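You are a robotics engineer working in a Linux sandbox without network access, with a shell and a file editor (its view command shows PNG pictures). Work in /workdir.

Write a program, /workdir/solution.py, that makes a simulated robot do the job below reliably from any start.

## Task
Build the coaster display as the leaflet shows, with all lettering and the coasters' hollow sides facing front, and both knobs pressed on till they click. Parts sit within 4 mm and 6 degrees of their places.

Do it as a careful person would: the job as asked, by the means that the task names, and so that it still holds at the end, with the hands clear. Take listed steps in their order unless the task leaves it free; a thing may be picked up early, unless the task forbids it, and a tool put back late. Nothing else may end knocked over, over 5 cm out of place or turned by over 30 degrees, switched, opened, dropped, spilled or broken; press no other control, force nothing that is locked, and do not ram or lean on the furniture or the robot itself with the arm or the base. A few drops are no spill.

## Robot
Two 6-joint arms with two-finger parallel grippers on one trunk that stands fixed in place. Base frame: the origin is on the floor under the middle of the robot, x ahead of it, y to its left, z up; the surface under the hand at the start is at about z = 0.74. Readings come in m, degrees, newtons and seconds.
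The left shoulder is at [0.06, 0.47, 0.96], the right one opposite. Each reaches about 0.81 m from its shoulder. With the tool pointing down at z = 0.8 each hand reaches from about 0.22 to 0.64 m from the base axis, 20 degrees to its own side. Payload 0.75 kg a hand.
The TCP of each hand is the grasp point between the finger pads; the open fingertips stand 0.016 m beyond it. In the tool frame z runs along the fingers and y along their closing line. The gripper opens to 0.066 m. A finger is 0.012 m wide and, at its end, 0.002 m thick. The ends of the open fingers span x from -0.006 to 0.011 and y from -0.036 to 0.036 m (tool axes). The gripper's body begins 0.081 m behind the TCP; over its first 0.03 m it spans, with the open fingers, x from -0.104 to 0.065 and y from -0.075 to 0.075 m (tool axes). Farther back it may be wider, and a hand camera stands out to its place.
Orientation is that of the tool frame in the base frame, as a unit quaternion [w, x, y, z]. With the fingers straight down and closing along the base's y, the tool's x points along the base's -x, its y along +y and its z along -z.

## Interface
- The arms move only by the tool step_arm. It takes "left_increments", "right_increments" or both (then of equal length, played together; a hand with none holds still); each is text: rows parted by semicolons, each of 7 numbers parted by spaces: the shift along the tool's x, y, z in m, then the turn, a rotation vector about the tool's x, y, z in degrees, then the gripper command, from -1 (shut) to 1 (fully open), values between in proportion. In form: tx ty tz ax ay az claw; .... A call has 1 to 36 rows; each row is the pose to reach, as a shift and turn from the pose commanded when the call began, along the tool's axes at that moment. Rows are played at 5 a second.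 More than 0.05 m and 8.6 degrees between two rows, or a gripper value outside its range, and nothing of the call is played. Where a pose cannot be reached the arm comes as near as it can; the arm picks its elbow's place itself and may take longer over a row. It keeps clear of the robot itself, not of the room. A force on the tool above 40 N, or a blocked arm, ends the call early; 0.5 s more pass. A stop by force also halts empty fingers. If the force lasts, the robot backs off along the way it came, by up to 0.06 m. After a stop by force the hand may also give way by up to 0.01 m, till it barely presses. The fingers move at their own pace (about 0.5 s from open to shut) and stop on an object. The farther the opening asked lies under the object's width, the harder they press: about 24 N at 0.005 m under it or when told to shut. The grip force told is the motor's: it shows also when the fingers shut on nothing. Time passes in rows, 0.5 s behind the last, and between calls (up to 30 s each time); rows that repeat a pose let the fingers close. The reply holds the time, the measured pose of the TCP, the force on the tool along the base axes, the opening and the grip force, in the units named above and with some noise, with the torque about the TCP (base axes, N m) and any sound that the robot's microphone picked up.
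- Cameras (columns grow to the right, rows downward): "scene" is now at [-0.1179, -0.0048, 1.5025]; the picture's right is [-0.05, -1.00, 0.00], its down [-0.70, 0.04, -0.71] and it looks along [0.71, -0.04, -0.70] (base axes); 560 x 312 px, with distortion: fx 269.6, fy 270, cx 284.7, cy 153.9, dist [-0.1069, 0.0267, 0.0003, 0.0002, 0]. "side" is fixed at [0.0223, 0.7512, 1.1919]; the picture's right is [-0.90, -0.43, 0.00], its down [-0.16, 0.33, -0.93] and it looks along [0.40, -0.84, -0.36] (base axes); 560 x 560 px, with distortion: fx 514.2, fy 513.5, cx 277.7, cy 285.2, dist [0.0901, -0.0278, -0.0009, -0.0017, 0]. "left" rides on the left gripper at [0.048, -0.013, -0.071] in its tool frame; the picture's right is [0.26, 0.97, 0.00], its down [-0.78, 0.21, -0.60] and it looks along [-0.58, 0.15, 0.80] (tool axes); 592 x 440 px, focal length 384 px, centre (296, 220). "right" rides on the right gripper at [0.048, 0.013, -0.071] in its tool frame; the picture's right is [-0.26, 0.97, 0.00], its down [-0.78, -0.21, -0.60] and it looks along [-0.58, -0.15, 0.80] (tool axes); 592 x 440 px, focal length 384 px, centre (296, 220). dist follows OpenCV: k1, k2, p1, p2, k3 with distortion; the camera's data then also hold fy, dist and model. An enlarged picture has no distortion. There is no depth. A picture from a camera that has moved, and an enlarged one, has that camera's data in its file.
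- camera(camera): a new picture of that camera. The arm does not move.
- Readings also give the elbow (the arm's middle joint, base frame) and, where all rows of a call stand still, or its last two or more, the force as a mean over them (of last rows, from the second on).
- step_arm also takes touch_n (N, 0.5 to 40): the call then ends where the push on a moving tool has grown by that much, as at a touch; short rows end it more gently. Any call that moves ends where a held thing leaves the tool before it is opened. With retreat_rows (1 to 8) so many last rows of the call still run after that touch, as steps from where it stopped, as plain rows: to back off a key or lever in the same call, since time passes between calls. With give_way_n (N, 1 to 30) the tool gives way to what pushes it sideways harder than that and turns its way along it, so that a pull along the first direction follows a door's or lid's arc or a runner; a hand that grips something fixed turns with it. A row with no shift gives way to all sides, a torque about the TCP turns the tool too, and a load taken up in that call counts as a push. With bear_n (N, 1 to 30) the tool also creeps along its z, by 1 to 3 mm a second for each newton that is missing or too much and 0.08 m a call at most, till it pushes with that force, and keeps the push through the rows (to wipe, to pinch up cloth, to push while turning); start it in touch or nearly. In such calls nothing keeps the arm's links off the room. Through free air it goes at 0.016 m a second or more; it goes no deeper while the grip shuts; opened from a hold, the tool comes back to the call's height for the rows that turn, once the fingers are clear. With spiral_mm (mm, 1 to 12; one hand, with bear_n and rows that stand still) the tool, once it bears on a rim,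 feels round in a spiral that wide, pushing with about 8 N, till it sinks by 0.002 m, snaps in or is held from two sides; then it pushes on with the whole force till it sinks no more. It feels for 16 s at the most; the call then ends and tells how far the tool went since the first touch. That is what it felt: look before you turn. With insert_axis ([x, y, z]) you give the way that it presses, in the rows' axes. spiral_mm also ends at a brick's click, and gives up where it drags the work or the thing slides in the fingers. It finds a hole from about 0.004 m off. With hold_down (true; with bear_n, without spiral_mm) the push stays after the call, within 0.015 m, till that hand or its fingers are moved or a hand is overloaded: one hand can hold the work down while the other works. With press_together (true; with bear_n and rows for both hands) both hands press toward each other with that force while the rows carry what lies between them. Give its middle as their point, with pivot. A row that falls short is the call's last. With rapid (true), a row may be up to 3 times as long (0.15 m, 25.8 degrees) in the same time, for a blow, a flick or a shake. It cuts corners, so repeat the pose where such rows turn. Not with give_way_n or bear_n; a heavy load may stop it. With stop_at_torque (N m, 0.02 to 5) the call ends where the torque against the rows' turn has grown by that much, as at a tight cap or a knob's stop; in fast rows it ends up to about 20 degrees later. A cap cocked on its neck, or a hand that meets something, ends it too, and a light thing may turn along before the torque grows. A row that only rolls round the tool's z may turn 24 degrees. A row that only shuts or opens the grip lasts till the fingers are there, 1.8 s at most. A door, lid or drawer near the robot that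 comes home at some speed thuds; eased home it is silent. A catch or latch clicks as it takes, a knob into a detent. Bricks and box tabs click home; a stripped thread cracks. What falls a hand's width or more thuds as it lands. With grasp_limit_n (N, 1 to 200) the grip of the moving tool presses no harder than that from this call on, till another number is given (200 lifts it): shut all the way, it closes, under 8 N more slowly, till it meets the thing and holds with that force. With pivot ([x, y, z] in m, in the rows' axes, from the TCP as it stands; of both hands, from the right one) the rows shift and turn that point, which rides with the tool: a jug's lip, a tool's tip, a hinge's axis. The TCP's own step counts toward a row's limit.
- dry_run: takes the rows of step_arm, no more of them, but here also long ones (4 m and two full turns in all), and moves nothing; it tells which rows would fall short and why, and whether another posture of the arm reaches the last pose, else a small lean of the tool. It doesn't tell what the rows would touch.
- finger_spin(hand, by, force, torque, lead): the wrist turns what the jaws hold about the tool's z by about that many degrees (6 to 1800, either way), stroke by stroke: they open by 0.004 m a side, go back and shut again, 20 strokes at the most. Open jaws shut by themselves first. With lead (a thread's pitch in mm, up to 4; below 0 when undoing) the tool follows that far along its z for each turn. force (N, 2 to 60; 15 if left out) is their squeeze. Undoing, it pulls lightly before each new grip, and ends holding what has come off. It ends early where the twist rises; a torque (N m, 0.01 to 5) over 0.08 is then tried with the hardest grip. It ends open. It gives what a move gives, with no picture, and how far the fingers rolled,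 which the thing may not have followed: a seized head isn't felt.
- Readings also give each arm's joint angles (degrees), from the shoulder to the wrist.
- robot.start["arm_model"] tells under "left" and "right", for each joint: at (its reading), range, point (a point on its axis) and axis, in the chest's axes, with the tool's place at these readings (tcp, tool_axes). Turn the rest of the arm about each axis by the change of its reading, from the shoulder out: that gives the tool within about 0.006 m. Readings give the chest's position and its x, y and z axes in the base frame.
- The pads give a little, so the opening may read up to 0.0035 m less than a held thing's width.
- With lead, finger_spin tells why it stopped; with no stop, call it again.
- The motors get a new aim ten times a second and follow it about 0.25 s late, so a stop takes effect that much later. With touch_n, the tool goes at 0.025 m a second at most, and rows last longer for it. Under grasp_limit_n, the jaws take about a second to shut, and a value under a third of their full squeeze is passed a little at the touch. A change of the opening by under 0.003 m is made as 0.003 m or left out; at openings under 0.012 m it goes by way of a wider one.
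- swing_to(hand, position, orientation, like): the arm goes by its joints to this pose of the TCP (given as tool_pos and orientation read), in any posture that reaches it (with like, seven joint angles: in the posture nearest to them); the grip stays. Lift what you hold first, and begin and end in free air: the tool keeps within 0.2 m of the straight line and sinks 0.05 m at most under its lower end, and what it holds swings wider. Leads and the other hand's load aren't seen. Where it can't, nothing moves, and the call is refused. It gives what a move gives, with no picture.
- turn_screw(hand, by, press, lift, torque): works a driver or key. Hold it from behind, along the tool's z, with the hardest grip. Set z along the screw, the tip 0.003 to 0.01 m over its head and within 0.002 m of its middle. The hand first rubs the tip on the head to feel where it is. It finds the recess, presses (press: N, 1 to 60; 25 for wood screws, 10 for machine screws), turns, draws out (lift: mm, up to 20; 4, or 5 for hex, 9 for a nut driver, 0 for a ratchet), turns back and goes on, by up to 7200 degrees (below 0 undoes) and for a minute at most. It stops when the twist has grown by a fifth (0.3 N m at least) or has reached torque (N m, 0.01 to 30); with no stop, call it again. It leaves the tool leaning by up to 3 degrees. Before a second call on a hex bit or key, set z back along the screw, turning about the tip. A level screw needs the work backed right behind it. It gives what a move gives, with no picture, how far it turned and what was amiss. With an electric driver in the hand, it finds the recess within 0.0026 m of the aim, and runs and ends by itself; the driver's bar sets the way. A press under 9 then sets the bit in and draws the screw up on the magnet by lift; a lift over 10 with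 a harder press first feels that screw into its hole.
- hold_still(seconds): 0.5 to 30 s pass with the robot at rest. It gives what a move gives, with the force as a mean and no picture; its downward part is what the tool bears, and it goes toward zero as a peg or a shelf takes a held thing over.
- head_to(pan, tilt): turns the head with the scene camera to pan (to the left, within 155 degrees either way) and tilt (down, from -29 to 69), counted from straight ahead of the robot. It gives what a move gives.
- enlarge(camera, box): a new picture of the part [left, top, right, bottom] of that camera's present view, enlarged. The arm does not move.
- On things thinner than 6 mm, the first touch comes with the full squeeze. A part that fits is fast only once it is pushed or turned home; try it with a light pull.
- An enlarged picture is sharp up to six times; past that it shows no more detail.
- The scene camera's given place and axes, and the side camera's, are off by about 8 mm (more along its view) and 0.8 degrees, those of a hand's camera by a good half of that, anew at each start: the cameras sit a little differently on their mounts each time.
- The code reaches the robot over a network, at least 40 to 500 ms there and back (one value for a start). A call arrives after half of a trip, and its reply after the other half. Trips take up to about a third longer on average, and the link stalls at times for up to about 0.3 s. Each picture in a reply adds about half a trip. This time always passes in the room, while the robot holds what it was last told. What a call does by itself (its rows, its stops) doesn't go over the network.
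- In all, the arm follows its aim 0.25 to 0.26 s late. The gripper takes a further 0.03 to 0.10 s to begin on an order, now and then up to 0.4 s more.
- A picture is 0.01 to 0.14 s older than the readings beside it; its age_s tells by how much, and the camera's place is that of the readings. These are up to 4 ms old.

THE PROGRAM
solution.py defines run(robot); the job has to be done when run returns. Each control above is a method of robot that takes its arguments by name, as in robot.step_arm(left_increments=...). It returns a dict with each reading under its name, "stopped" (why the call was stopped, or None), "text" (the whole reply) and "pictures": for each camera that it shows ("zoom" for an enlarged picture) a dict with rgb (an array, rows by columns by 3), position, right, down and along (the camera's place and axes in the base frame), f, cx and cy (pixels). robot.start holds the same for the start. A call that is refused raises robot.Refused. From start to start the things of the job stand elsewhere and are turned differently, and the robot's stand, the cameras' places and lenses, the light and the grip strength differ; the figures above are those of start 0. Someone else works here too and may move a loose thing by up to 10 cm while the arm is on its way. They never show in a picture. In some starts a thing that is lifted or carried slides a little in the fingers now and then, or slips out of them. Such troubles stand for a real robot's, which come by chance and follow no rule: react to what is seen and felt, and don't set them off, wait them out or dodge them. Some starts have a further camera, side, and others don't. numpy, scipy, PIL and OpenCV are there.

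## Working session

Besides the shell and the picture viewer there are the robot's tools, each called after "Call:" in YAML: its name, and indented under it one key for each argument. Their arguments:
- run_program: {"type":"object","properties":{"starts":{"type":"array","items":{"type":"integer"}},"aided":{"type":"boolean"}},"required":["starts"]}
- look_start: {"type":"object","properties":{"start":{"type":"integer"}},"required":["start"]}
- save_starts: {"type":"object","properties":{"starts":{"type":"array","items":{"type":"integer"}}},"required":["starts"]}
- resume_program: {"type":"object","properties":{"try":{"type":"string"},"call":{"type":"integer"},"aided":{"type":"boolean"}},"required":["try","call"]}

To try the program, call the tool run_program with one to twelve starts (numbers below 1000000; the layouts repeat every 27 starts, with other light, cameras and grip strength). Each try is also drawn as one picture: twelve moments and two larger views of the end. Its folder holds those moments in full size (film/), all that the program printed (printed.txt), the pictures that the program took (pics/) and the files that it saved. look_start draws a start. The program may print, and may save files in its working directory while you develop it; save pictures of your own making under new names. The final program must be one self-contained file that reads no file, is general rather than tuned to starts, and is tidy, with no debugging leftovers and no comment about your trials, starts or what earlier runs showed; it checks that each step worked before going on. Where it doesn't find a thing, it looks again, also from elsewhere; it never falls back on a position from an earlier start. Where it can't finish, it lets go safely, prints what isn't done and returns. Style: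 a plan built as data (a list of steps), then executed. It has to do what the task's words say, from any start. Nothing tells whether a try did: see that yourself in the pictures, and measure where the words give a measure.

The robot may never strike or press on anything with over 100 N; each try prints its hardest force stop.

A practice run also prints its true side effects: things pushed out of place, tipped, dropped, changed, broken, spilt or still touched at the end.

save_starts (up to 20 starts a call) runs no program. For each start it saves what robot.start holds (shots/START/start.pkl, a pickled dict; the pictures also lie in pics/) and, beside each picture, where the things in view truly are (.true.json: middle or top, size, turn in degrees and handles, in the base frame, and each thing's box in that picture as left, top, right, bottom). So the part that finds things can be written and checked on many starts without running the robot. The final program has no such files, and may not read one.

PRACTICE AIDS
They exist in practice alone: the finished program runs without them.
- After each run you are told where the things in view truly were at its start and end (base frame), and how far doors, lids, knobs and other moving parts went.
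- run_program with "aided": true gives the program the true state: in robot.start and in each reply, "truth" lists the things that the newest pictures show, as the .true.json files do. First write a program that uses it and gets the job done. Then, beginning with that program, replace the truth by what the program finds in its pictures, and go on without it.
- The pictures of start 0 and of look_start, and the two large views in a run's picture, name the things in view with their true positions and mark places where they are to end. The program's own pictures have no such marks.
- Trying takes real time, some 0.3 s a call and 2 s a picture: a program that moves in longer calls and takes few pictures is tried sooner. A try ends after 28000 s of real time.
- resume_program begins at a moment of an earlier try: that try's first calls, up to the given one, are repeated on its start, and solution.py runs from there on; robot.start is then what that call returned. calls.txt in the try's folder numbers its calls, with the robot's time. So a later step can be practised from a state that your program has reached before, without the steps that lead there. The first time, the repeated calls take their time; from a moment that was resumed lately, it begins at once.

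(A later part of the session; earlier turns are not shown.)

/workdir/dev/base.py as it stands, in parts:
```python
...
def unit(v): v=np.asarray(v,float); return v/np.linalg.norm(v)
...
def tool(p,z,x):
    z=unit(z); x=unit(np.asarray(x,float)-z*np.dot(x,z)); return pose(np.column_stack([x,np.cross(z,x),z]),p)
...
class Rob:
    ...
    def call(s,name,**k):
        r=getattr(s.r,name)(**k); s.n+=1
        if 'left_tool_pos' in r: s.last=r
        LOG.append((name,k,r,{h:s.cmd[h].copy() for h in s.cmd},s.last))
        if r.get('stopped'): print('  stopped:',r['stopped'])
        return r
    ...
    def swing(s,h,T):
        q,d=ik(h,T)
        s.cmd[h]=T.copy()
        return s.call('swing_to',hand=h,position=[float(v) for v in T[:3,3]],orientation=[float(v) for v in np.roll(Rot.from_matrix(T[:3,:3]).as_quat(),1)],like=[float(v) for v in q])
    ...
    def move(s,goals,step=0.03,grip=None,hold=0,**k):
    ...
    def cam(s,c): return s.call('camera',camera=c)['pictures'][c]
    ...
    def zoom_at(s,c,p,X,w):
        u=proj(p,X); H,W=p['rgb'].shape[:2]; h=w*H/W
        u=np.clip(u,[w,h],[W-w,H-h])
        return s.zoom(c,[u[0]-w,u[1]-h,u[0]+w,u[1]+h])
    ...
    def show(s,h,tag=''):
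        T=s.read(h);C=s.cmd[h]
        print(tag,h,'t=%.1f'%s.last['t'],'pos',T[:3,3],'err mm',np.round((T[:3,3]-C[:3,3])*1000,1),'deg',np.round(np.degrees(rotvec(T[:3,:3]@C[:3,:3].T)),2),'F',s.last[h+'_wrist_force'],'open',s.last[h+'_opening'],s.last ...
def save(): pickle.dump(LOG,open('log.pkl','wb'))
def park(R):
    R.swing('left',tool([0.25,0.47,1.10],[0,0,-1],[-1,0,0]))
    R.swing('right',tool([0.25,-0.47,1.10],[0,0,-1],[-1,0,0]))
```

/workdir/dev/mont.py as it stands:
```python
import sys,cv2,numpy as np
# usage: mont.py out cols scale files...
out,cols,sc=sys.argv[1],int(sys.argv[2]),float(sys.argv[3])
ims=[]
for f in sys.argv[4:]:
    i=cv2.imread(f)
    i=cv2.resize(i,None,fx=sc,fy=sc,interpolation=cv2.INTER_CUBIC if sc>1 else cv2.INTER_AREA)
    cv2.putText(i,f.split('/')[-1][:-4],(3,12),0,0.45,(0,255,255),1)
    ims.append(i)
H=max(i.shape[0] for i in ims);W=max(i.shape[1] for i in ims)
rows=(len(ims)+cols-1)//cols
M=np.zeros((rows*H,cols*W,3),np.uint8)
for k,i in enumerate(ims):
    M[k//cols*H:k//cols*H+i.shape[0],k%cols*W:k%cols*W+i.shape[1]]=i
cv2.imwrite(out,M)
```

View /workdir/start0/pics/000_scene.png

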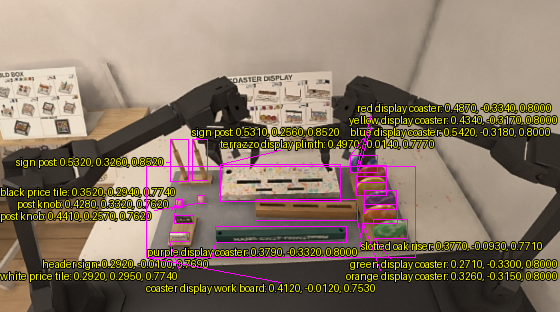

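View /workdir/start0/pics/000_side.png

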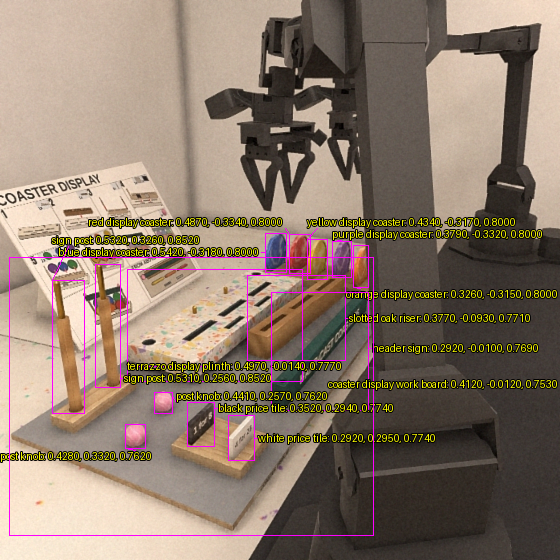

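```bash
cd /workdir; ls runs/003_start0/pics runs/004_start21/pics runs/005_start2/pics | head -120; cat shots/0/pics/000_scene.true.json | head -80; cat dev/ba1.py dev/armfit2.py dev/armfit.py dev/ba0.py
```

```text
runs/003_start0/pics:
000_left.json
000_left.png
000_right.json
000_right.png
000_scene.json
000_scene.png
000_side.json
000_side.png
003_scene.json
003_scene.png
004_zoom.json
004_zoom.png
005_zoom.json
005_zoom.png
006_zoom.json
006_zoom.png
007_zoom.json
007_zoom.png
008_zoom.json
008_zoom.png
009_zoom.json
009_zoom.png
010_zoom.json
010_zoom.png
011_zoom.json
011_zoom.png
012_zoom.json
012_zoom.png

runs/004_start21/pics:
000_left.json
000_left.png
000_right.json
000_right.png
000_scene.json
000_scene.png
000_side.json
000_side.png
003_scene.json
003_scene.png
004_zoom.json
004_zoom.png
005_zoom.json
005_zoom.png
006_zoom.json
006_zoom.png
007_zoom.json
007_zoom.png
008_zoom.json
008_zoom.png

runs/005_start2/pics:
000_left.json
000_left.png
000_right.json
000_right.png
000_scene.json
000_scene.png
000_side.json
000_side.png
003_scene.json
003_scene.png
004_zoom.json
004_zoom.png
005_zoom.json
005_zoom.png
006_zoom.json
006_zoom.png
007_zoom.json
007_zoom.png
008_zoom.json
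008_zoom.png
009_zoom.json
009_zoom.png
010_zoom.json
010_zoom.png
011_zoom.json
011_zoom.png
012_zoom.json
012_zoom.png
013_zoom.json
013_zoom.png
014_zoom.json
014_zoom.png
015_zoom.json
015_zoom.png
016_zoom.json
016_zoom.png
017_zoom.json
017_zoom.png
018_zoom.json
018_zoom.png
019_zoom.json
019_zoom.png
020_zoom.json
020_zoom.png
025_left.json
025_left.png
030_left.json
030_left.png
035_left.json
035_left.png
040_left.json
040_left.png
041_zoom.json
041_zoom.png
045_left.json
045_left.png
050_left.json
050_left.png
055_left.json
055_left.png
060_left.json
060_left.png
061_zoom.json
061_zoom.png
066_left.json
066_left.png
071_left.json
{"time_s": 0.0, "things": [{"name": "terrazzo display plinth", "centre": [0.497, -0.014, 0.777], "size": [0.4, 0.13, 0.056], "yaw": -91.0, "tilt": 0, "foot_top_z": [0.749, 0.805], "box": [220, 164, 340, 201]}, {"name": "slotted oak riser", "centre": [0.377, -0.093, 0.771], "size": [0.32, 0.04, 0.045], "yaw": 85.0, "tilt": 0, "foot_top_z": [0.749, 0.794], "box": [255, 199, 357, 220]}, {"name": "purple display coaster", "centre": [0.379, -0.332, 0.8], "size": [0.1, 0.1, 0.01], "yaw": -91.0, "tilt": 90, "foot_top_z": [0.747, 0.853], "box": [364, 190, 396, 209]}, {"name": "blue display coaster", "centre": [0.542, -0.318, 0.8], "size": [0.1, 0.1, 0.01], "yaw": -91.0, "tilt": 90, "foot_top_z": [0.747, 0.853], "box": [350, 155, 377, 172]}, {"name": "green display coaster", "centre": [0.271, -0.33, 0.8], "size": [0.1, 0.1, 0.01], "yaw": -91.0, "tilt": 90, "foot_top_z": [0.747, 0.853], "box": [373, 219, 407, 238]}, {"name": "yellow display coaster", "centre": [0.434, -0.317, 0.8], "size": [0.1, 0.1, 0.01], "yaw": -91.0, "tilt": 90, "foot_top_z": [0.747, 0.853], "box": [356, 176, 386, 195]}, {"name": "orange display coaster", "centre": [0.326, -0.315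, 0.8], "size": [0.1, 0.1, 0.01], "yaw": -91.0, "tilt": 90, "foot_top_z": [0.747, 0.853], "box": [363, 204, 397, 223]}, {"name": "red display coaster", "centre": [0.487, -0.334, 0.8], "size": [0.1, 0.1, 0.01], "yaw": -91.0, "tilt": 90, "foot_top_z": [0.747, 0.853], "box": [357, 165, 386, 182]}, {"name": "sign post", "centre": [0.532, 0.326, 0.852], "size": [0.016, 0.016, 0.204], "yaw": -91.0, "tilt": 0, "foot_top_z": [0.75, 0.954], "box": [170, 139, 188, 181]}, {"name": "sign post", "centre": [0.531, 0.256, 0.852], "size": [0.016, 0.016, 0.204], "yaw": -91.0, "tilt": 0, "foot_top_z": [0.75, 0.954], "box": [192, 139, 207, 180]}, {"name": "header sign", "centre": [0.292, -0.01, 0.769], "size": [0.388, 0.02, 0.04], "yaw": -91.0, "tilt": 0, "foot_top_z": [0.749, 0.789], "box": [215, 226, 346, 242]}, {"name": "black price tile", "centre": [0.352, 0.294, 0.774], "size": [0.05, 0.006, 0.042], "yaw": -91.0, "tilt": 0, "foot_top_z": [0.753, 0.795], "box": [174, 215, 193, 223]}, {"name": "white price tile", "centre": [0.292, 0.295, 0.774], "size": [0.05, 0.006, 0.042], "yaw": -91.0, "tilt": 0, "foot_top_z": [0.753, 0.795], "box": [169, 232, 189, 241]}, {"name": "post knob", "centre": [0.428, 0.332, 0.762], "size": [0.025, 0.025, 0.027], "yaw": -123.0, "tilt": 0, "foot_top_z": [0.749, 0.776], "box": [175, 199, 182, 207]}, {"name": "post knob", "centre": [0.441, 0.257, 0.762], "size": [0.025, 0.025, 0.027], "yaw": -91.0, "tilt": 0, "foot_top_z": [0.749, 0.776], "box": [197, 195, 205, 203]}, {"name": "coaster display work board", "centre": [0.412, -0.012, 0.753], "size": [0.8, 0.34, 0.027], "yaw": -91.0, "tilt": 0, "foot_top_z": [0.74, 0.767], "box": [146, 166, 415, 257]}]}import sys; sys.path.insert(0,'dev')
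from cad import *
run=sys.argv[1]
L=pickle.load(open(run+'/log.pkl','rb'))
F=pickle.load(open(run+'/fit0.pkl','rb'))
tr=L[0][2]['truth']
def P(t,z=None): return pose(rot([0,0,np.radians(t['yaw']+90)]),[*t['centre'][:2],t['centre'][2] if z is None else z])
B=[]
for t in tr:
    for key,name,z in (('plinth','plinth',.791),('riser','riser',.749),('header','sign',.749),('board','board',.749),('display coaster','coaster',None),('sign post','post',.75),('tile','tile',None),('knob','knob',.749)):
        if key in t['name']: B.append([name,P(t,z)]);break
views=[];cams=[]
k=0
for l in L:
    if l[0]=='camera' and l[1]['camera']!='scene':
        v=View(l[2]['pictures'][l[1]['camera']]);v.T=F[k][1];v.cam=k;k+=1;views.append(v);cams.append(v.T)
        dk=(cv2.GaussianBlur(v.img.max(2),(0,0),1)<85).astype('u1');dk=cv2.morphologyEx(dk,cv2.MORPH_OPEN,np.ones((3,3)))
        n,lab=cv2.connectedComponents(dk);keep=np.unique(np.r_[lab[-1],lab[220:,0],lab[220:,-1]]);v.mask=cv2.dilate((np.isin(lab,keep[keep>0])).astype('u1'),np.ones((9,9))).astype('f4')
Z=[View(l[2]['pictures']['zoom']) for l in L if l[0]=='enlarge'][:17]
Tz=nudge(Z[0].T,np.array([-.021,-.004,0,0,0,0]));cams.append(Tz)
for v in Z: v.cam=k;v.T=Tz;v.mask=np.zeros((v.H,v.W),'f4');views.append(v)
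fixed={'pl','gl','rl'}
keys=[k for k in D if k not in fixed]
nc=len(cams);nb=len(B);n=6*nc+6*nb+len(keys)
for step,(reach,sig) in enumerate([(12,8),(12,8),(10,6),(8,5),(8,4),(6,3),(5,3),(4,2),(3,1.5),(3,1.5),(3,1.5)]):
    S=shapes(D);dV={}
    for k in keys:
        S2=shapes({**D,k:D[k]+1e-5})
        for nm in S:
            d=(S2[nm].V-S[nm].V)/1e-5
            if abs(d).max()>0: dV.setdefault(nm,{})[k]=d
    bodies=[(S[nm],T) for nm,T in B];blocks=[]
    for v in views:
        v.T=cams[v.cam]
        for b,(nm,T) in enumerate(B):
            sh=S[nm];s=samples(v,sh,T,bodies,crease=step>3)
            if len(s['U'])==0: continue
            d,m,ok=pick(*search(v,s,reach),sig)
            ok&=v.at(s['U'][None],v.mask)[0]<.5
            W=app(T,s['X']);g=grad(v,W,s['N'])
            J=[-np.hstack([g,np.cross(W-v.T[:3,3],g)]),np.hstack([g,np.cross(W-T[:3,3],g)])];idx=[*range(6*v.cam,6*v.cam+6),*range(6*nc+6*b,6*nc+6*b+6)]
            for k,dv in dV.get(nm,{}).items():
                dx=dv[sh.E[s['e'],0]]*(1-s['t'][:,None])+dv[sh.E[s['e'],1]]*s['t'][:,None]
                J.append(((dx@T[:3,:3].T)*g).sum(1)[:,None]);idx.append(6*nc+6*nb+keys.index(k))
            blocks.append((np.hstack(J)[ok],d[ok],np.array(idx),np.where(s['crease'],.2,np.where(s['paint']=='dark',3,1))[ok]))
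    x=np.zeros(n);pr=np.r_[np.tile([1e4]*3+[1e3]*3,nc),np.tile([1e5]*3+[1e3]*3,nb),np.full(len(keys),1e5)]
    for b,(nm,T) in enumerate(B):
        o=6*nc+6*b
        if nm=='board': pr[o:o+6]=1e14
        if nm in('riser','sign','knob'): pr[o+2:o+5]=1e14
        if nm=='plinth': pr[o+3:o+5]=1e14
    for it in range(5):
        H=np.diag(pr);g=np.zeros(n);rs=[]
        for J,r,idx,w0 in blocks:
            e=r-J@x[idx];w=w0/(1+(e/(sig/3))**2);rs.append(e)
            H[np.ix_(idx,idx)]+=J.T@(J*w[:,None]);g[idx]+=J.T@(w*r)
        x=np.linalg.solve(H,g)
    cams=[nudge(T,x[6*i:6*i+6]) for i,T in enumerate(cams)]
    for b in range(nb): B[b][1]=nudge(B[b][1],x[6*nc+6*b:6*nc+6*b+6])
    for i,k in enumerate(keys): D[k]+=x[6*nc+6*nb+i]
    print(step,np.median(abs(np.concatenate(rs))))
print({k:round(float(v*1000),2) for k,v in D.items()})
Tb=[T for nm,T in B if nm=='board'][0]
for nm,T in B:
    E=inv(Tb)@T;print(nm,E[:3,3]*1000,np.degrees(rotvec(E[:3,:3])))
print('scene',(cams[-1][:3,3]-Z[0].given[:3,3])*1000,np.degrees(rotvec(cams[-1][:3,:3]@Z[0].given[:3,:3].T)))
pickle.dump([(f[0],T,*f[2:]) for f,T in zip(F,cams)],open(run+'/fit1.pkl','wb'))
S=shapes(D);bodies=[(S[nm],T) for nm,T in B]
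for v in views: v.T=cams[v.cam]
I=[draw(Z[i],bodies,bodies,1.7) for i in (0,3,8,11,16,5)]
cv2.imwrite('dev/a.png',np.vstack([np.hstack(I[i*2:i*2+2]) for i in range(3)]))
import sys; sys.path.insert(0,'dev')
from armfit import *
for h in('left','right'):
    D=[f for f in F if f[0]==h]
    Q=[np.radians(np.delete(f[3][h+'_joint angles'],2))*sg(h) for f in D]
    Cm=[inv(fk(h,q))@f[2] for q,f in zip(Q,D)]
    C0=pose(Rot.from_matrix([c[:3,:3] for c in Cm]).mean().as_matrix(),np.mean([c[:3,3] for c in Cm],0))
    Q=[least_squares(lambda x:np.r_[(fk(h,x)@C0)[:3,3]-f[2][:3,3],.3*rotvec((fk(h,x)@C0)[:3,:3]@f[2][:3,:3].T)],q).x for q,f in zip(Q,D)]
    G=[grav(h,q) for q in Q]
    QC=[np.radians(np.delete(ik(h,f[4])[0],2))*sg(h) for f in D]
    def model(x,q):
        T=fk(h,q+x[:6])
        T=nudge(pose(p=[.06,.47 if h=='left' else -.47,.96]),x[12:18])@pose(p=[-.06,-.47 if h=='left' else .47,-.96])@T
        return T,C0@pose(rot(x[9:12]),x[6:9])
    def res(x):
        r=[]
        for q,f in zip(Q,D):
            T,C=model(x,q);E=inv(T)@f[1]@inv(C)
            r+=[*(E[:3,3]*1000),*(np.degrees(rotvec(E[:3,:3]))*3)]
        return np.r_[r,x*10]
    s=least_squares(res,np.zeros(18),loss='soft_l1');r=s.fun[:-18].reshape(-1,6)/[1,1,1,3,3,3];x=s.x
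    print(h,np.degrees(x[:6]),x[6:9]*1000,np.degrees(x[9:12]),x[12:15]*1000,np.degrees(x[15:]))
    for a,q,qc,g,f in zip(r,Q,QC,G,D):
        T,C=model(x,q)
        print(a.round(2),np.degrees(q).round(0),np.degrees(q-qc).round(1),(T[:3,:3].T@[0,0,-1]).round(2),f[3][h+'_opening'])
import sys; sys.path.insert(0,'dev')
from eng import *
from scipy.optimize import least_squares
F=pickle.load(open(sys.argv[1]+'/fit1.pkl','rb'))
PTS=np.array([[0,0,0],[0,0,0],[.0595,0,.3],[.0595,0,.6],[.0595,0,.6],[.0595,0,.6]]);AX=np.array([[0,0,1],[0,1,0],[0,1,0],[0,0,1],[0,1,0],[0,0,1.]])
def sg(h): return np.array([1,1,1,1,1,1.]) if h=='right' else np.array([-1,1,1,-1,1,-1.])
def chain(h,q):
    T=pose(p=[.06,.47 if h=='left' else -.47,.96]);out=[]
    for p,a,x in zip(PTS,AX,q):
        R=rot(a*x);T=T@pose(R,p-R@p);out.append(T)
    return out
def fk(h,q): return chain(h,q)[-1]@pose(p=[.0595,0,.8])
MASS=[(1,.8,[.02,0,.2]),(2,.32,[.0595,0,.4]),(3,.41,[.0595,0,.55]),(4,.12,[.0595,0,.64]),(5,.75,[.05,0,.70])]
def grav(h,q):
    C=chain(h,q);t=np.zeros(6)
    for j in range(6):
        a=C[j][:3,:3]@AX[j];p=app(C[j],PTS[j])
        for k,m,c in MASS:
            if k>=j: t[j]+=np.cross(app(C[k],np.array(c))-p,[0,0,-9.81*m])@a
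    return t
def camT(h):
    s=1 if h=='right' else -1
    p=np.array([.048,.013*s,-.071]);z=unit([-.576,-.152*s,.803]);x=unit([-.256*s,.9666,0]);x=unit(x-z*(x@z))
    return pose(np.column_stack([x,np.cross(z,x),z]),p)
if __name__=='__main__':
  for h in('left','right'):
    D=[f for f in F if f[0]==h]
    Q=[np.radians(np.delete(f[3][h+'_joint angles'],2))*sg(h) for f in D]
    Cm=[inv(fk(h,q))@f[2] for q,f in zip(Q,D)]
    print('cam',np.mean([c[:3,3] for c in Cm],0),np.std([c[:3,3] for c in Cm],0),np.mean([c[:3,:3] for c in Cm],0).T)
    print('fk err',np.std([fk(h,q)[:3,3]-f[3][h+'_tool_pos'] for q,f in zip(Q,D)],0),np.mean([fk(h,q)[:3,3]-f[3][h+'_tool_pos'] for q,f in zip(Q,D)],0))
    C0=pose(Rot.from_matrix([c[:3,:3] for c in Cm]).mean().as_matrix(),np.mean([c[:3,3] for c in Cm],0))
    Q=[least_squares(lambda x:np.r_[(fk(h,x)@C0)[:3,3]-f[2][:3,3],.3*rotvec((fk(h,x)@C0)[:3,:3]@f[2][:3,:3].T)],q).x for q,f in zip(Q,D)]
    G=[grav(h,q) for q in Q]
    QC=[np.radians(np.delete(ik(h,f[4])[0],2))*sg(h) for f in D]
    for q,qc,g in zip(Q,QC,G): print(np.degrees(q-qc).round(2),g.round(2))
    def model(x,q,g,qc,use):
        dq=x[:6].copy()
        if 'flex' in use: dq+=x[12:18]*g
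        if 'play' in use: dq+=x[18:24]*np.tanh(g/.05)
        if 'hyst' in use: dq+=x[30:36]*np.sign(q-qc)
        T=fk(h,q+dq)@C0@pose(rot(x[9:12]),x[6:9])
        if 'base' in use: T=nudge(pose(p=[.06,.47 if h=='left' else -.47,.96]),x[24:30])@pose(p=[-.06,-.47 if h=='left' else .47,-.96])@T
        return T
    for use in ([],['flex'],['flex','play'],['flex','base'],['flex','play','base'],['flex','play','base','hyst']):
        def res(x):
            r=[]
            for q,g,qc,f in zip(Q,G,QC,D):
                T=model(x,q,g,qc,use);E=inv(T)@f[1]
                r+=[*((E[:3,3]+np.cross(rotvec(E[:3,:3]),[0,0,.15]))*1000),*(np.degrees(rotvec(E[:3,:3]))*3)]
            return np.r_[r,x*10]
        s=least_squares(res,np.zeros(36));r=s.fun[:-36].reshape(-1,6);x=s.x
        print(h,use,'rms',r.std(0).round(2)/[1,1,1,3,3,3])
        print('   off',np.degrees(x[:6]).round(2),'cam',(x[6:9]*1000).round(1),np.degrees(x[9:12]).round(2),'flex',np.degrees(x[12:18]).round(2),'play',np.degrees(x[18:24]).round(2),'base',(x[24:27]*1000).round(1),np.degrees(x[27:30]).round(2),np.degrees(x[30:]).round(2))
import sys; sys.path.insert(0,'dev')
from cad import *
run=sys.argv[1]
L=pickle.load(open(run+'/log.pkl','rb'))
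S=shapes(D)
tr=L[0][2]['truth']
def P(t,z): return pose(rot([0,0,np.radians(t['yaw']+90)]),[*t['centre'][:2],z])
PL=P([t for t in tr if 'plinth' in t['name']][0],0.791)
def coarse(v,items,bodies,R=50):
    Ss=[samples(v,sh,T,bodies,4) for sh,T in items]
    U=np.vstack([s['U'][s['paint']=='dark'] for s in Ss]);N=np.vstack([s['N'][s['paint']=='dark'] for s in Ss])
    V=np.log(cv2.GaussianBlur(v.img.max(2),(0,0),1.5)+20);gx=cv2.Sobel(V,-1,1,0);gy=cv2.Sobel(V,-1,0,1)
    sh=np.stack(np.meshgrid(np.arange(-R,R+1,1.5),np.arange(-R,R+1,1.5)),-1).reshape(-1,2)
    best=None
    for a in np.radians([-4,-2,0,2,4]):
        Rm=np.array([[np.cos(a),-np.sin(a)],[np.sin(a),np.cos(a)]])
        Q=((U-v.c)@Rm.T+v.c)[None]+sh[:,None]
        sc=np.clip(v.at(Q,gx)*N[:,0]+v.at(Q,gy)*N[:,1],-1.5,1.5).mean(1)
        if best is None or sc.max()>best[0]: best=(sc.max(),sh[sc.argmax()],a)
    d=best[1]
    v.T=v.T@pose(rot([d[1]/v.f,-d[0]/v.f,-best[2]]))
    return best
def fitcam(v,items,bodies,only=None):
    for reach,sig in [(12,8),(8,5),(5,3),(4,2),(3,1.5),(3,1.5)]:
        J=[];r=[]
        for sh,T in items:
            s=samples(v,sh,T,bodies)
            if len(s['U'])==0: continue
            d,m,ok=pick(*search(v,s,reach),sig)
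            if only: ok&=s['paint']==only
            W=app(T,s['X']);g=grad(v,W,s['N'])
            J.append(-np.hstack([g,np.cross(W-v.T[:3,3],g)])[ok]);r.append(d[ok])
        J=np.vstack(J);r=np.concatenate(r);x=np.zeros(6)
        for it in range(6):
            w=1/(1+((r-J@x)/(sig/3))**2)
            x=np.linalg.solve(J.T@(J*w[:,None])+np.diag([1e4]*3+[1e3]*3),J.T@(w*r))
        v.T=nudge(v.T,x)
    return len(r),np.median(abs(r))
out=[];ims=[]
for l in L:
    if l[0]=='camera' and l[1]['camera']!='scene':
        h=l[1]['camera'];v=View(l[2]['pictures'][h]);it=[(S['plinth'],PL)]
        b=coarse(v,it,it);n=fitcam(v,it,it,'dark')
        E=inv(v.given)@v.T
        print(h,b,n,(v.T[:3,3]-v.given[:3,3])*1000,np.degrees(rotvec(v.T[:3,:3]@v.given[:3,:3].T)))
        out.append((h,v.T,v.given,l[4],l[3][h]));ims.append(draw(v,it,it,1))
pickle.dump(out,open(run+'/fit0.pkl','wb'))
for k,n in enumerate('ab'):
    I=ims[k*22:k*22+22]; I+=[I[0]*0]*(24-len(I))
    cv2.imwrite(f'dev/{n}.png',cv2.resize(np.vstack([np.hstack(I[i*6:i*6+6]) for i in range(4)]),None,fx=.56,fy=.56,interpolation=cv2.INTER_AREA))
```

```bash
cd /workdir; python dev/mont.py dev/a.png 3 1.1 runs/003_start0/pics/003_scene.png runs/003_start0/pics/00[4-9]_zoom.png runs/003_start0/pics/01[0-2]_zoom.png
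```

```text
(no output)
```

View /workdir/dev/a.png

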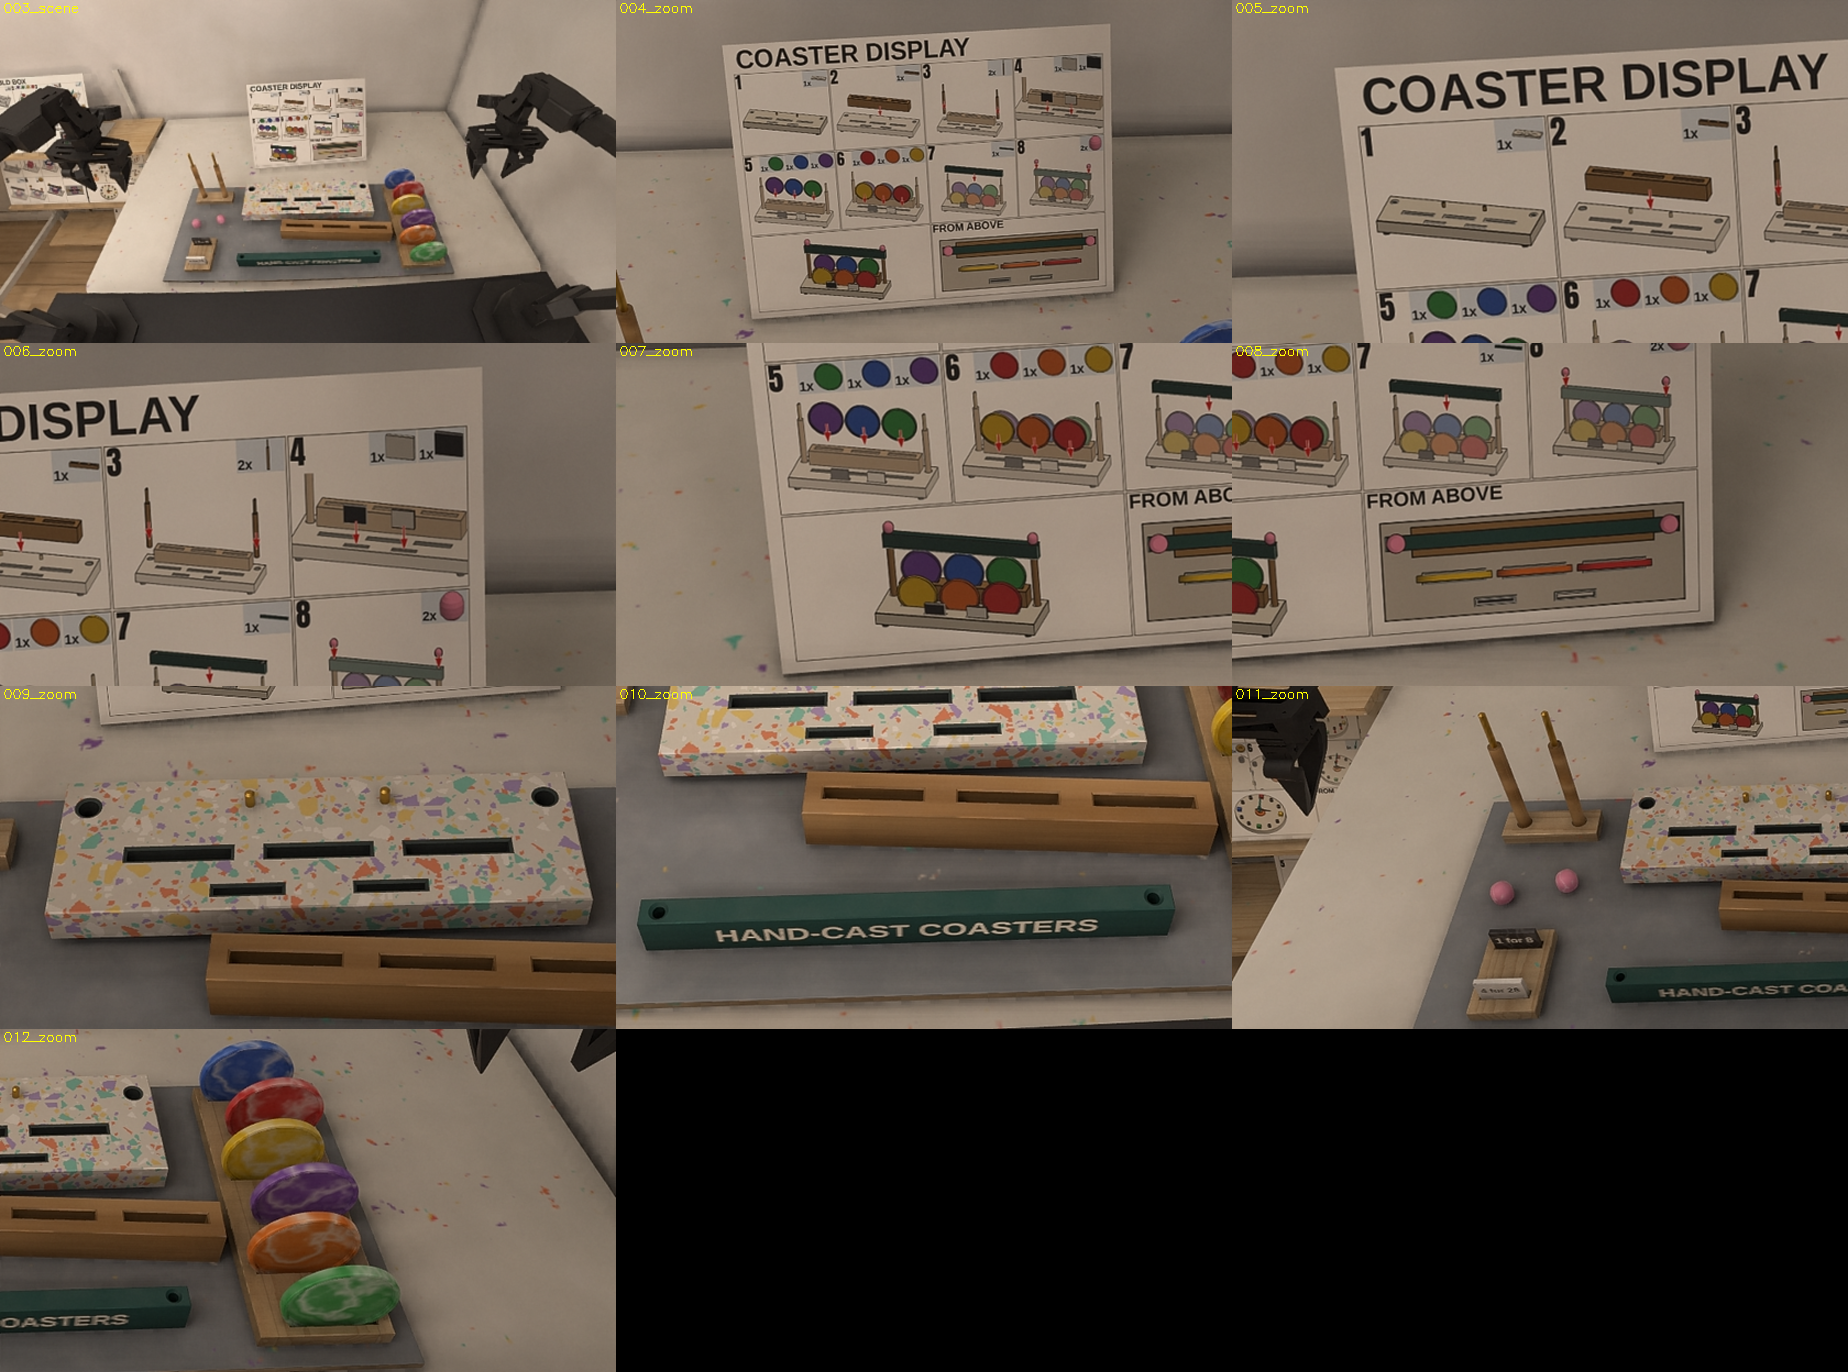

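```bash
cd /workdir; cat > dev/e3.py <<'EOF'
def go(R,h,T,**k):
    r=R.move({h:T},**k); R.show(h); return r
def run(robot):
    R=Rob(robot); park(R)
    R.call('head_to',pan=0,tilt=45)
    pl=[t for t in robot.start['truth'] if 'plinth' in t['name']][0]['centre']
    p=R.cam('scene')
    eye=np.array(p['position'])
    for g in (1,-1):
      for k in range(2):
        P=np.array([0.36,-0.03,1.08]); d=unit(P-[0,0.06,0]-eye); z=unit(np.array([0,1,0])-d*d[1])
        x=d if k==0 else np.cross(z,d)
        T=tool(P,z,x)
        try:
            R.swing('right',T); R.move({'right':T},grip=g,hold=4)
            R.zoom_at('scene',p,P-0.09*z,75); R.zoom_at('scene',p,P-0.03*z,47); R.cam('right')
        except Exception as e: print(e)
    R.swing('right',tool([0.25,-0.47,1.10],[0,0,-1],[-1,0,0]))
    z=unit([0.25,-0.3,-1]); x=[1,0,0]
    A=np.array([pl[0]+0.10,pl[1]+0.16,0.90])
    R.swing('left',tool(A,z,[-1,0,0])); R.move({'left':R.cmd['left']},grip=-1,hold=3)
    A[2]=0.785
    go(R,'left',tool(A,z,[-1,0,0]),step=0.01)
    R.cam('side');R.cam('left')
    for i in range(20):
        A[0]-=0.01
        go(R,'left',tool(A,z,[-1,0,0]),step=0.004)
        if i%3==2:
            r=R.call('camera',camera='scene'); print([(t['centre'],t['yaw']) for t in r['truth'] if 'plinth' in t['name']])
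    R.cam('side')
    A[2]=0.95; go(R,'left',tool(A,z,[-1,0,0]))
    save()
EOF
cat dev/base.py dev/base2.py dev/e3.py > solution.py
```

```text
(no output)
```

Call:
run_program:
  starts: [0]
  aided: true

```text
start 0: the program ran to its end; ended at 57 s after 58 calls; force stops 0; side effects: none; picture: runs/007_start0/film.png
truly, at the start (base frame, m): terrazzo display plinth middle [0.497, -0.014, 0.777], turned -91.0 degrees; slotted oak riser middle [0.377, -0.093, 0.771], turned 85.0 degrees; purple display coaster middle [0.379, -0.332, 0.8], turned -91.0 degrees; blue display coaster middle [0.542, -0.318, 0.8], turned -91.0 degrees; green display coaster middle [0.271, -0.33, 0.8], turned -91.0 degrees; yellow display coaster middle [0.434, -0.317, 0.8], turned -91.0 degrees; orange display coaster middle [0.326, -0.315, 0.8], turned -91.0 degrees; red display coaster middle [0.487, -0.334, 0.8], turned -91.0 degrees; sign post middle [0.532, 0.326, 0.852], turned -91.0 degrees; sign post middle [0.531, 0.256, 0.852], turned -91.0 degrees; header sign middle [0.292, -0.01, 0.769], turned -91.0 degrees; black price tile middle [0.352, 0.294, 0.774], turned -91.0 degrees; white price tile middle [0.292, 0.295, 0.774], turned -91.0 degrees; post knob middle [0.428, 0.332, 0.762], turned -123.0 degrees; post knob middle [0.441, 0.257, 0.762], turned -91.0 degrees; coaster display work board middle [0.412, -0.012, 0.753], turned -91.0 degrees
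truly, at the end (base frame, m): terrazzo display plinth middle [0.419, -0.014, 0.777], turned -70.0 degrees; slotted oak riser middle [0.337, -0.096, 0.771], turned 103.0 degrees; purple display coaster middle [0.374, -0.329, 0.8], turned -89.0 degrees; blue display coaster middle [0.536, -0.31, 0.8], turned -89.0 degrees; green display coaster middle [0.266, -0.332, 0.8], turned -89.0 degrees; yellow display coaster middle [0.428, -0.312, 0.8], turned -89.0 degrees; orange display coaster middle [0.32, -0.315, 0.8], turned -89.0 degrees; red display coaster middle [0.482, -0.327, 0.8], turned -89.0 degrees; sign post middle [0.501, 0.333, 0.852], turned -87.0 degrees; sign post middle [0.503, 0.264, 0.852], turned -86.0 degrees; header sign middle [0.273, -0.012, 0.769], turned -89.0 degrees; black price tile middle [0.322, 0.294, 0.774], turned -89.0 degrees; white price tile middle [0.262, 0.293, 0.774], turned -89.0 degrees; post knob middle [0.406, 0.333, 0.762], turned -122.0 degrees; post knob middle [0.42, 0.26, 0.762], turned -90.0 degrees; coaster display work board middle [0.394, -0.009, 0.753], turned -89.0 degrees
.5809 0.1598 0.7786] err mm [13.9 13.8 -6.4] deg [ 0.02 -1.01  1.08] F [19.2, -6.4, 0.6] open 0.0 18.2
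[([0.494, -0.013, 0.777], -90.0)]
 left t=36.2 pos [0.5757 0.1626 0.7814] err mm [18.7 16.6 -3.6] deg [-0.11 -1.43  1.36] F [19.7, -6.9, 0.3] open 0.0 17.9
 left t=37.3 pos [0.5706 0.1652 0.784 ] err mm [23.6 19.2 -1. ] deg [-0.13 -1.99  1.56] F [21.8, -5.4, 0.1] open 0.0 17.5
 left t=38.5 pos [0.5668 0.1671 0.786 ] err mm [29.8 21.1  1. ] deg [-0.23 -2.92  1.57] F [31.2, -10.0, -2.5] open 0.0 18.2
[([0.489, -0.012, 0.777], -88.0)]
 left t=39.7 pos [0.5605 0.169  0.7887] err mm [33.5 23.   3.7] deg [-0.18 -3.68  1.22] F [33.4, -9.0, -1.1] open 0.0 17.8
 left t=40.9 pos [0.5534 0.1703 0.7916] err mm [36.4 24.3  6.6] deg [-0.13 -4.07  0.93] F [32.5, -8.5, -0.1] open 0.0 17.9
 left t=42.0 pos [0.5457 0.1718 0.7936] err mm [38.7 25.8  8.6] deg [-0.15 -4.31  0.96] F [28.8, -7.5, 4.6] open 0.0 17.7
[([0.478, -0.009, 0.777], -87.0)]
 left t=43.3 pos [0.5387 0.1729 0.7955] err mm [41.7 26.9 10.5] deg [-0.03 -4.53  1.01] F [35.0, -7.7, 2.6] open 0.0 17.4
 left t=44.5 pos [0.5322 0.1738 0.7974] err mm [45.2 27.8 12.4] deg [-0.33 -4.8   1.6 ] F [34.5, -6.6, 2.1] open 0.0 17.5
 left t=45.6 pos [0.5227 0.1751 0.7989] err mm [45.7 29.1 13.9] deg [-1.35 -3.98  4.16] F [25.2, -2.7, 6.0] open 0.0 17.5
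[([0.465, -0.007, 0.777], -84.0)]
 left t=46.9 pos [0.5116 0.1757 0.7997] err mm [44.6 29.7 14.7] deg [-1.33 -3.9   3.92] F [23.8, -1.0, 6.8] open 0.0 18.2
 left t=48.0 pos [0.505  0.1763 0.8011] err mm [48.  30.3 16.1] deg [-1.66 -4.03  4.71] F [24.3, -0.9, 7.0] open 0.0 18.3
 left t=49.2 pos [0.4955 0.1766 0.8011] err mm [48.5 30.6 16.1] deg [-1.69 -3.77  4.91] F [22.6, 0.1, 8.1] open 0.0 17.7
[([0.452, -0.009, 0.777], -80.0)]
 left t=50.4 pos [0.4883 0.177  0.801 ] err mm [51.3 31.  16. ] deg [-1.96 -3.82  5.34] F [24.8, -0.8, 6.8] open 0.0 17.8
 left t=51.6 pos [0.4765 0.1772 0.8012] err mm [49.5 31.2 16.2] deg [-1.73 -3.61  5.23] F [20.3, 4.4, 9.4] open 0.0 17.8
 left t=52.8 pos [0.469 0.177 0.801] err mm [52. 31. 16.] deg [-1.89 -3.66  5.68] F [22.8, 3.2, 9.2] open 0.0 17.6
[([0.438, -0.011, 0.777], -76.0)]
 left t=54.1 pos [0.4617 0.1774 0.8008] err mm [54.7 31.4 15.8] deg [-2.05 -3.86  5.93] F [23.7, 2.2, 7.5] open 0.0 18.4
 left t=55.2 pos [0.4483 0.1759 0.8008] err mm [51.3 29.9 15.8] deg [-1.89 -3.34  5.52] F [19.7, 5.4, 10.0] open 0.0 18.1
 left t=57.1 pos [0.3903 0.1483 0.9321] err mm [ -6.7   2.3 -17.9] deg [ 1.69  1.91 -0.66] F [0.0, -0.2, -1.7] open 0.0 18.0
```

```bash
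cd /workdir; head -12 runs/007_start0/printed.txt; ls runs/007_start0/pics | tr '\n' ' '; python dev/mont.py dev/a.png 3 1.1 $(ls runs/007_start0/pics/*zoom.png) $(ls runs/007_start0/pics/*right.png | tail -n +2)
```

```text
 left t=31.3 pos [0.5939 0.1478 0.7771] err mm [-3.1  1.8 -7.9] deg [ 0.48  0.82 -0.07] F [0.5, 0.1, 1.8] open 0.0 17.8
 left t=32.6 pos [0.5902 0.1517 0.7709] err mm [  3.2   5.7 -14.1] deg [0.45 0.16 0.26] F [15.6, -7.3, -1.5] open 0.0 17.9
 left t=33.8 pos [0.5866 0.1555 0.7749] err mm [  9.6   9.5 -10.1] deg [ 0.18 -0.48  0.67] F [17.9, -6.6, -1.2] open 0.0 18.4
 left t=34.9 pos [0.5809 0.1598 0.7786] err mm [13.9 13.8 -6.4] deg [ 0.02 -1.01  1.08] F [19.2, -6.4, 0.6] open 0.0 18.2
[([0.494, -0.013, 0.777], -90.0)]
 left t=36.2 pos [0.5757 0.1626 0.7814] err mm [18.7 16.6 -3.6] deg [-0.11 -1.43  1.36] F [19.7, -6.9, 0.3] open 0.0 17.9
 left t=37.3 pos [0.5706 0.1652 0.784 ] err mm [23.6 19.2 -1. ] deg [-0.13 -1.99  1.56] F [21.8, -5.4, 0.1] open 0.0 17.5
 left t=38.5 pos [0.5668 0.1671 0.786 ] err mm [29.8 21.1  1. ] deg [-0.23 -2.92  1.57] F [31.2, -10.0, -2.5] open 0.0 18.2
[([0.489, -0.012, 0.777], -88.0)]
 left t=39.7 pos [0.5605 0.169  0.7887] err mm [33.5 23.   3.7] deg [-0.18 -3.68  1.22] F [33.4, -9.0, -1.1] open 0.0 17.8
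 left t=40.9 pos [0.5534 0.1703 0.7916] err mm [36.4 24.3  6.6] deg [-0.13 -4.07  0.93] F [32.5, -8.5, -0.1] open 0.0 17.9
 left t=42.0 pos [0.5457 0.1718 0.7936] err mm [38.7 25.8  8.6] deg [-0.15 -4.31  0.96] F [28.8, -7.5, 4.6] open 0.0 17.7
000_left.json 000_left.png 000_right.json 000_right.png 000_scene.json 000_scene.png 000_side.json 000_side.png 004_scene.json 004_scene.png 007_zoom.json 007_zoom.png 008_zoom.json 008_zoom.png 009_right.json 009_right.png 013_zoom.json 013_zoom.png 014_zoom.json 014_zoom.png 015_right.json 015_right.png 019_zoom.json 019_zoom.png 020_zoom.json 020_zoom.png 021_right.json 021_right.png 024_zoom.json 024_zoom.png 025_zoom.json 025_zoom.png 026_right.json 026_right.png 033_side.json 033_side.png 034_left.json 034_left.png 038_scene.json 038_scene.png 042_scene.json 042_scene.png 046_scene.json 046_scene.png 050_scene.json 050_scene.png 054_scene.json 054_scene.png 058_scene.json 058_scene.png 061_side.json 061_side.png 
```

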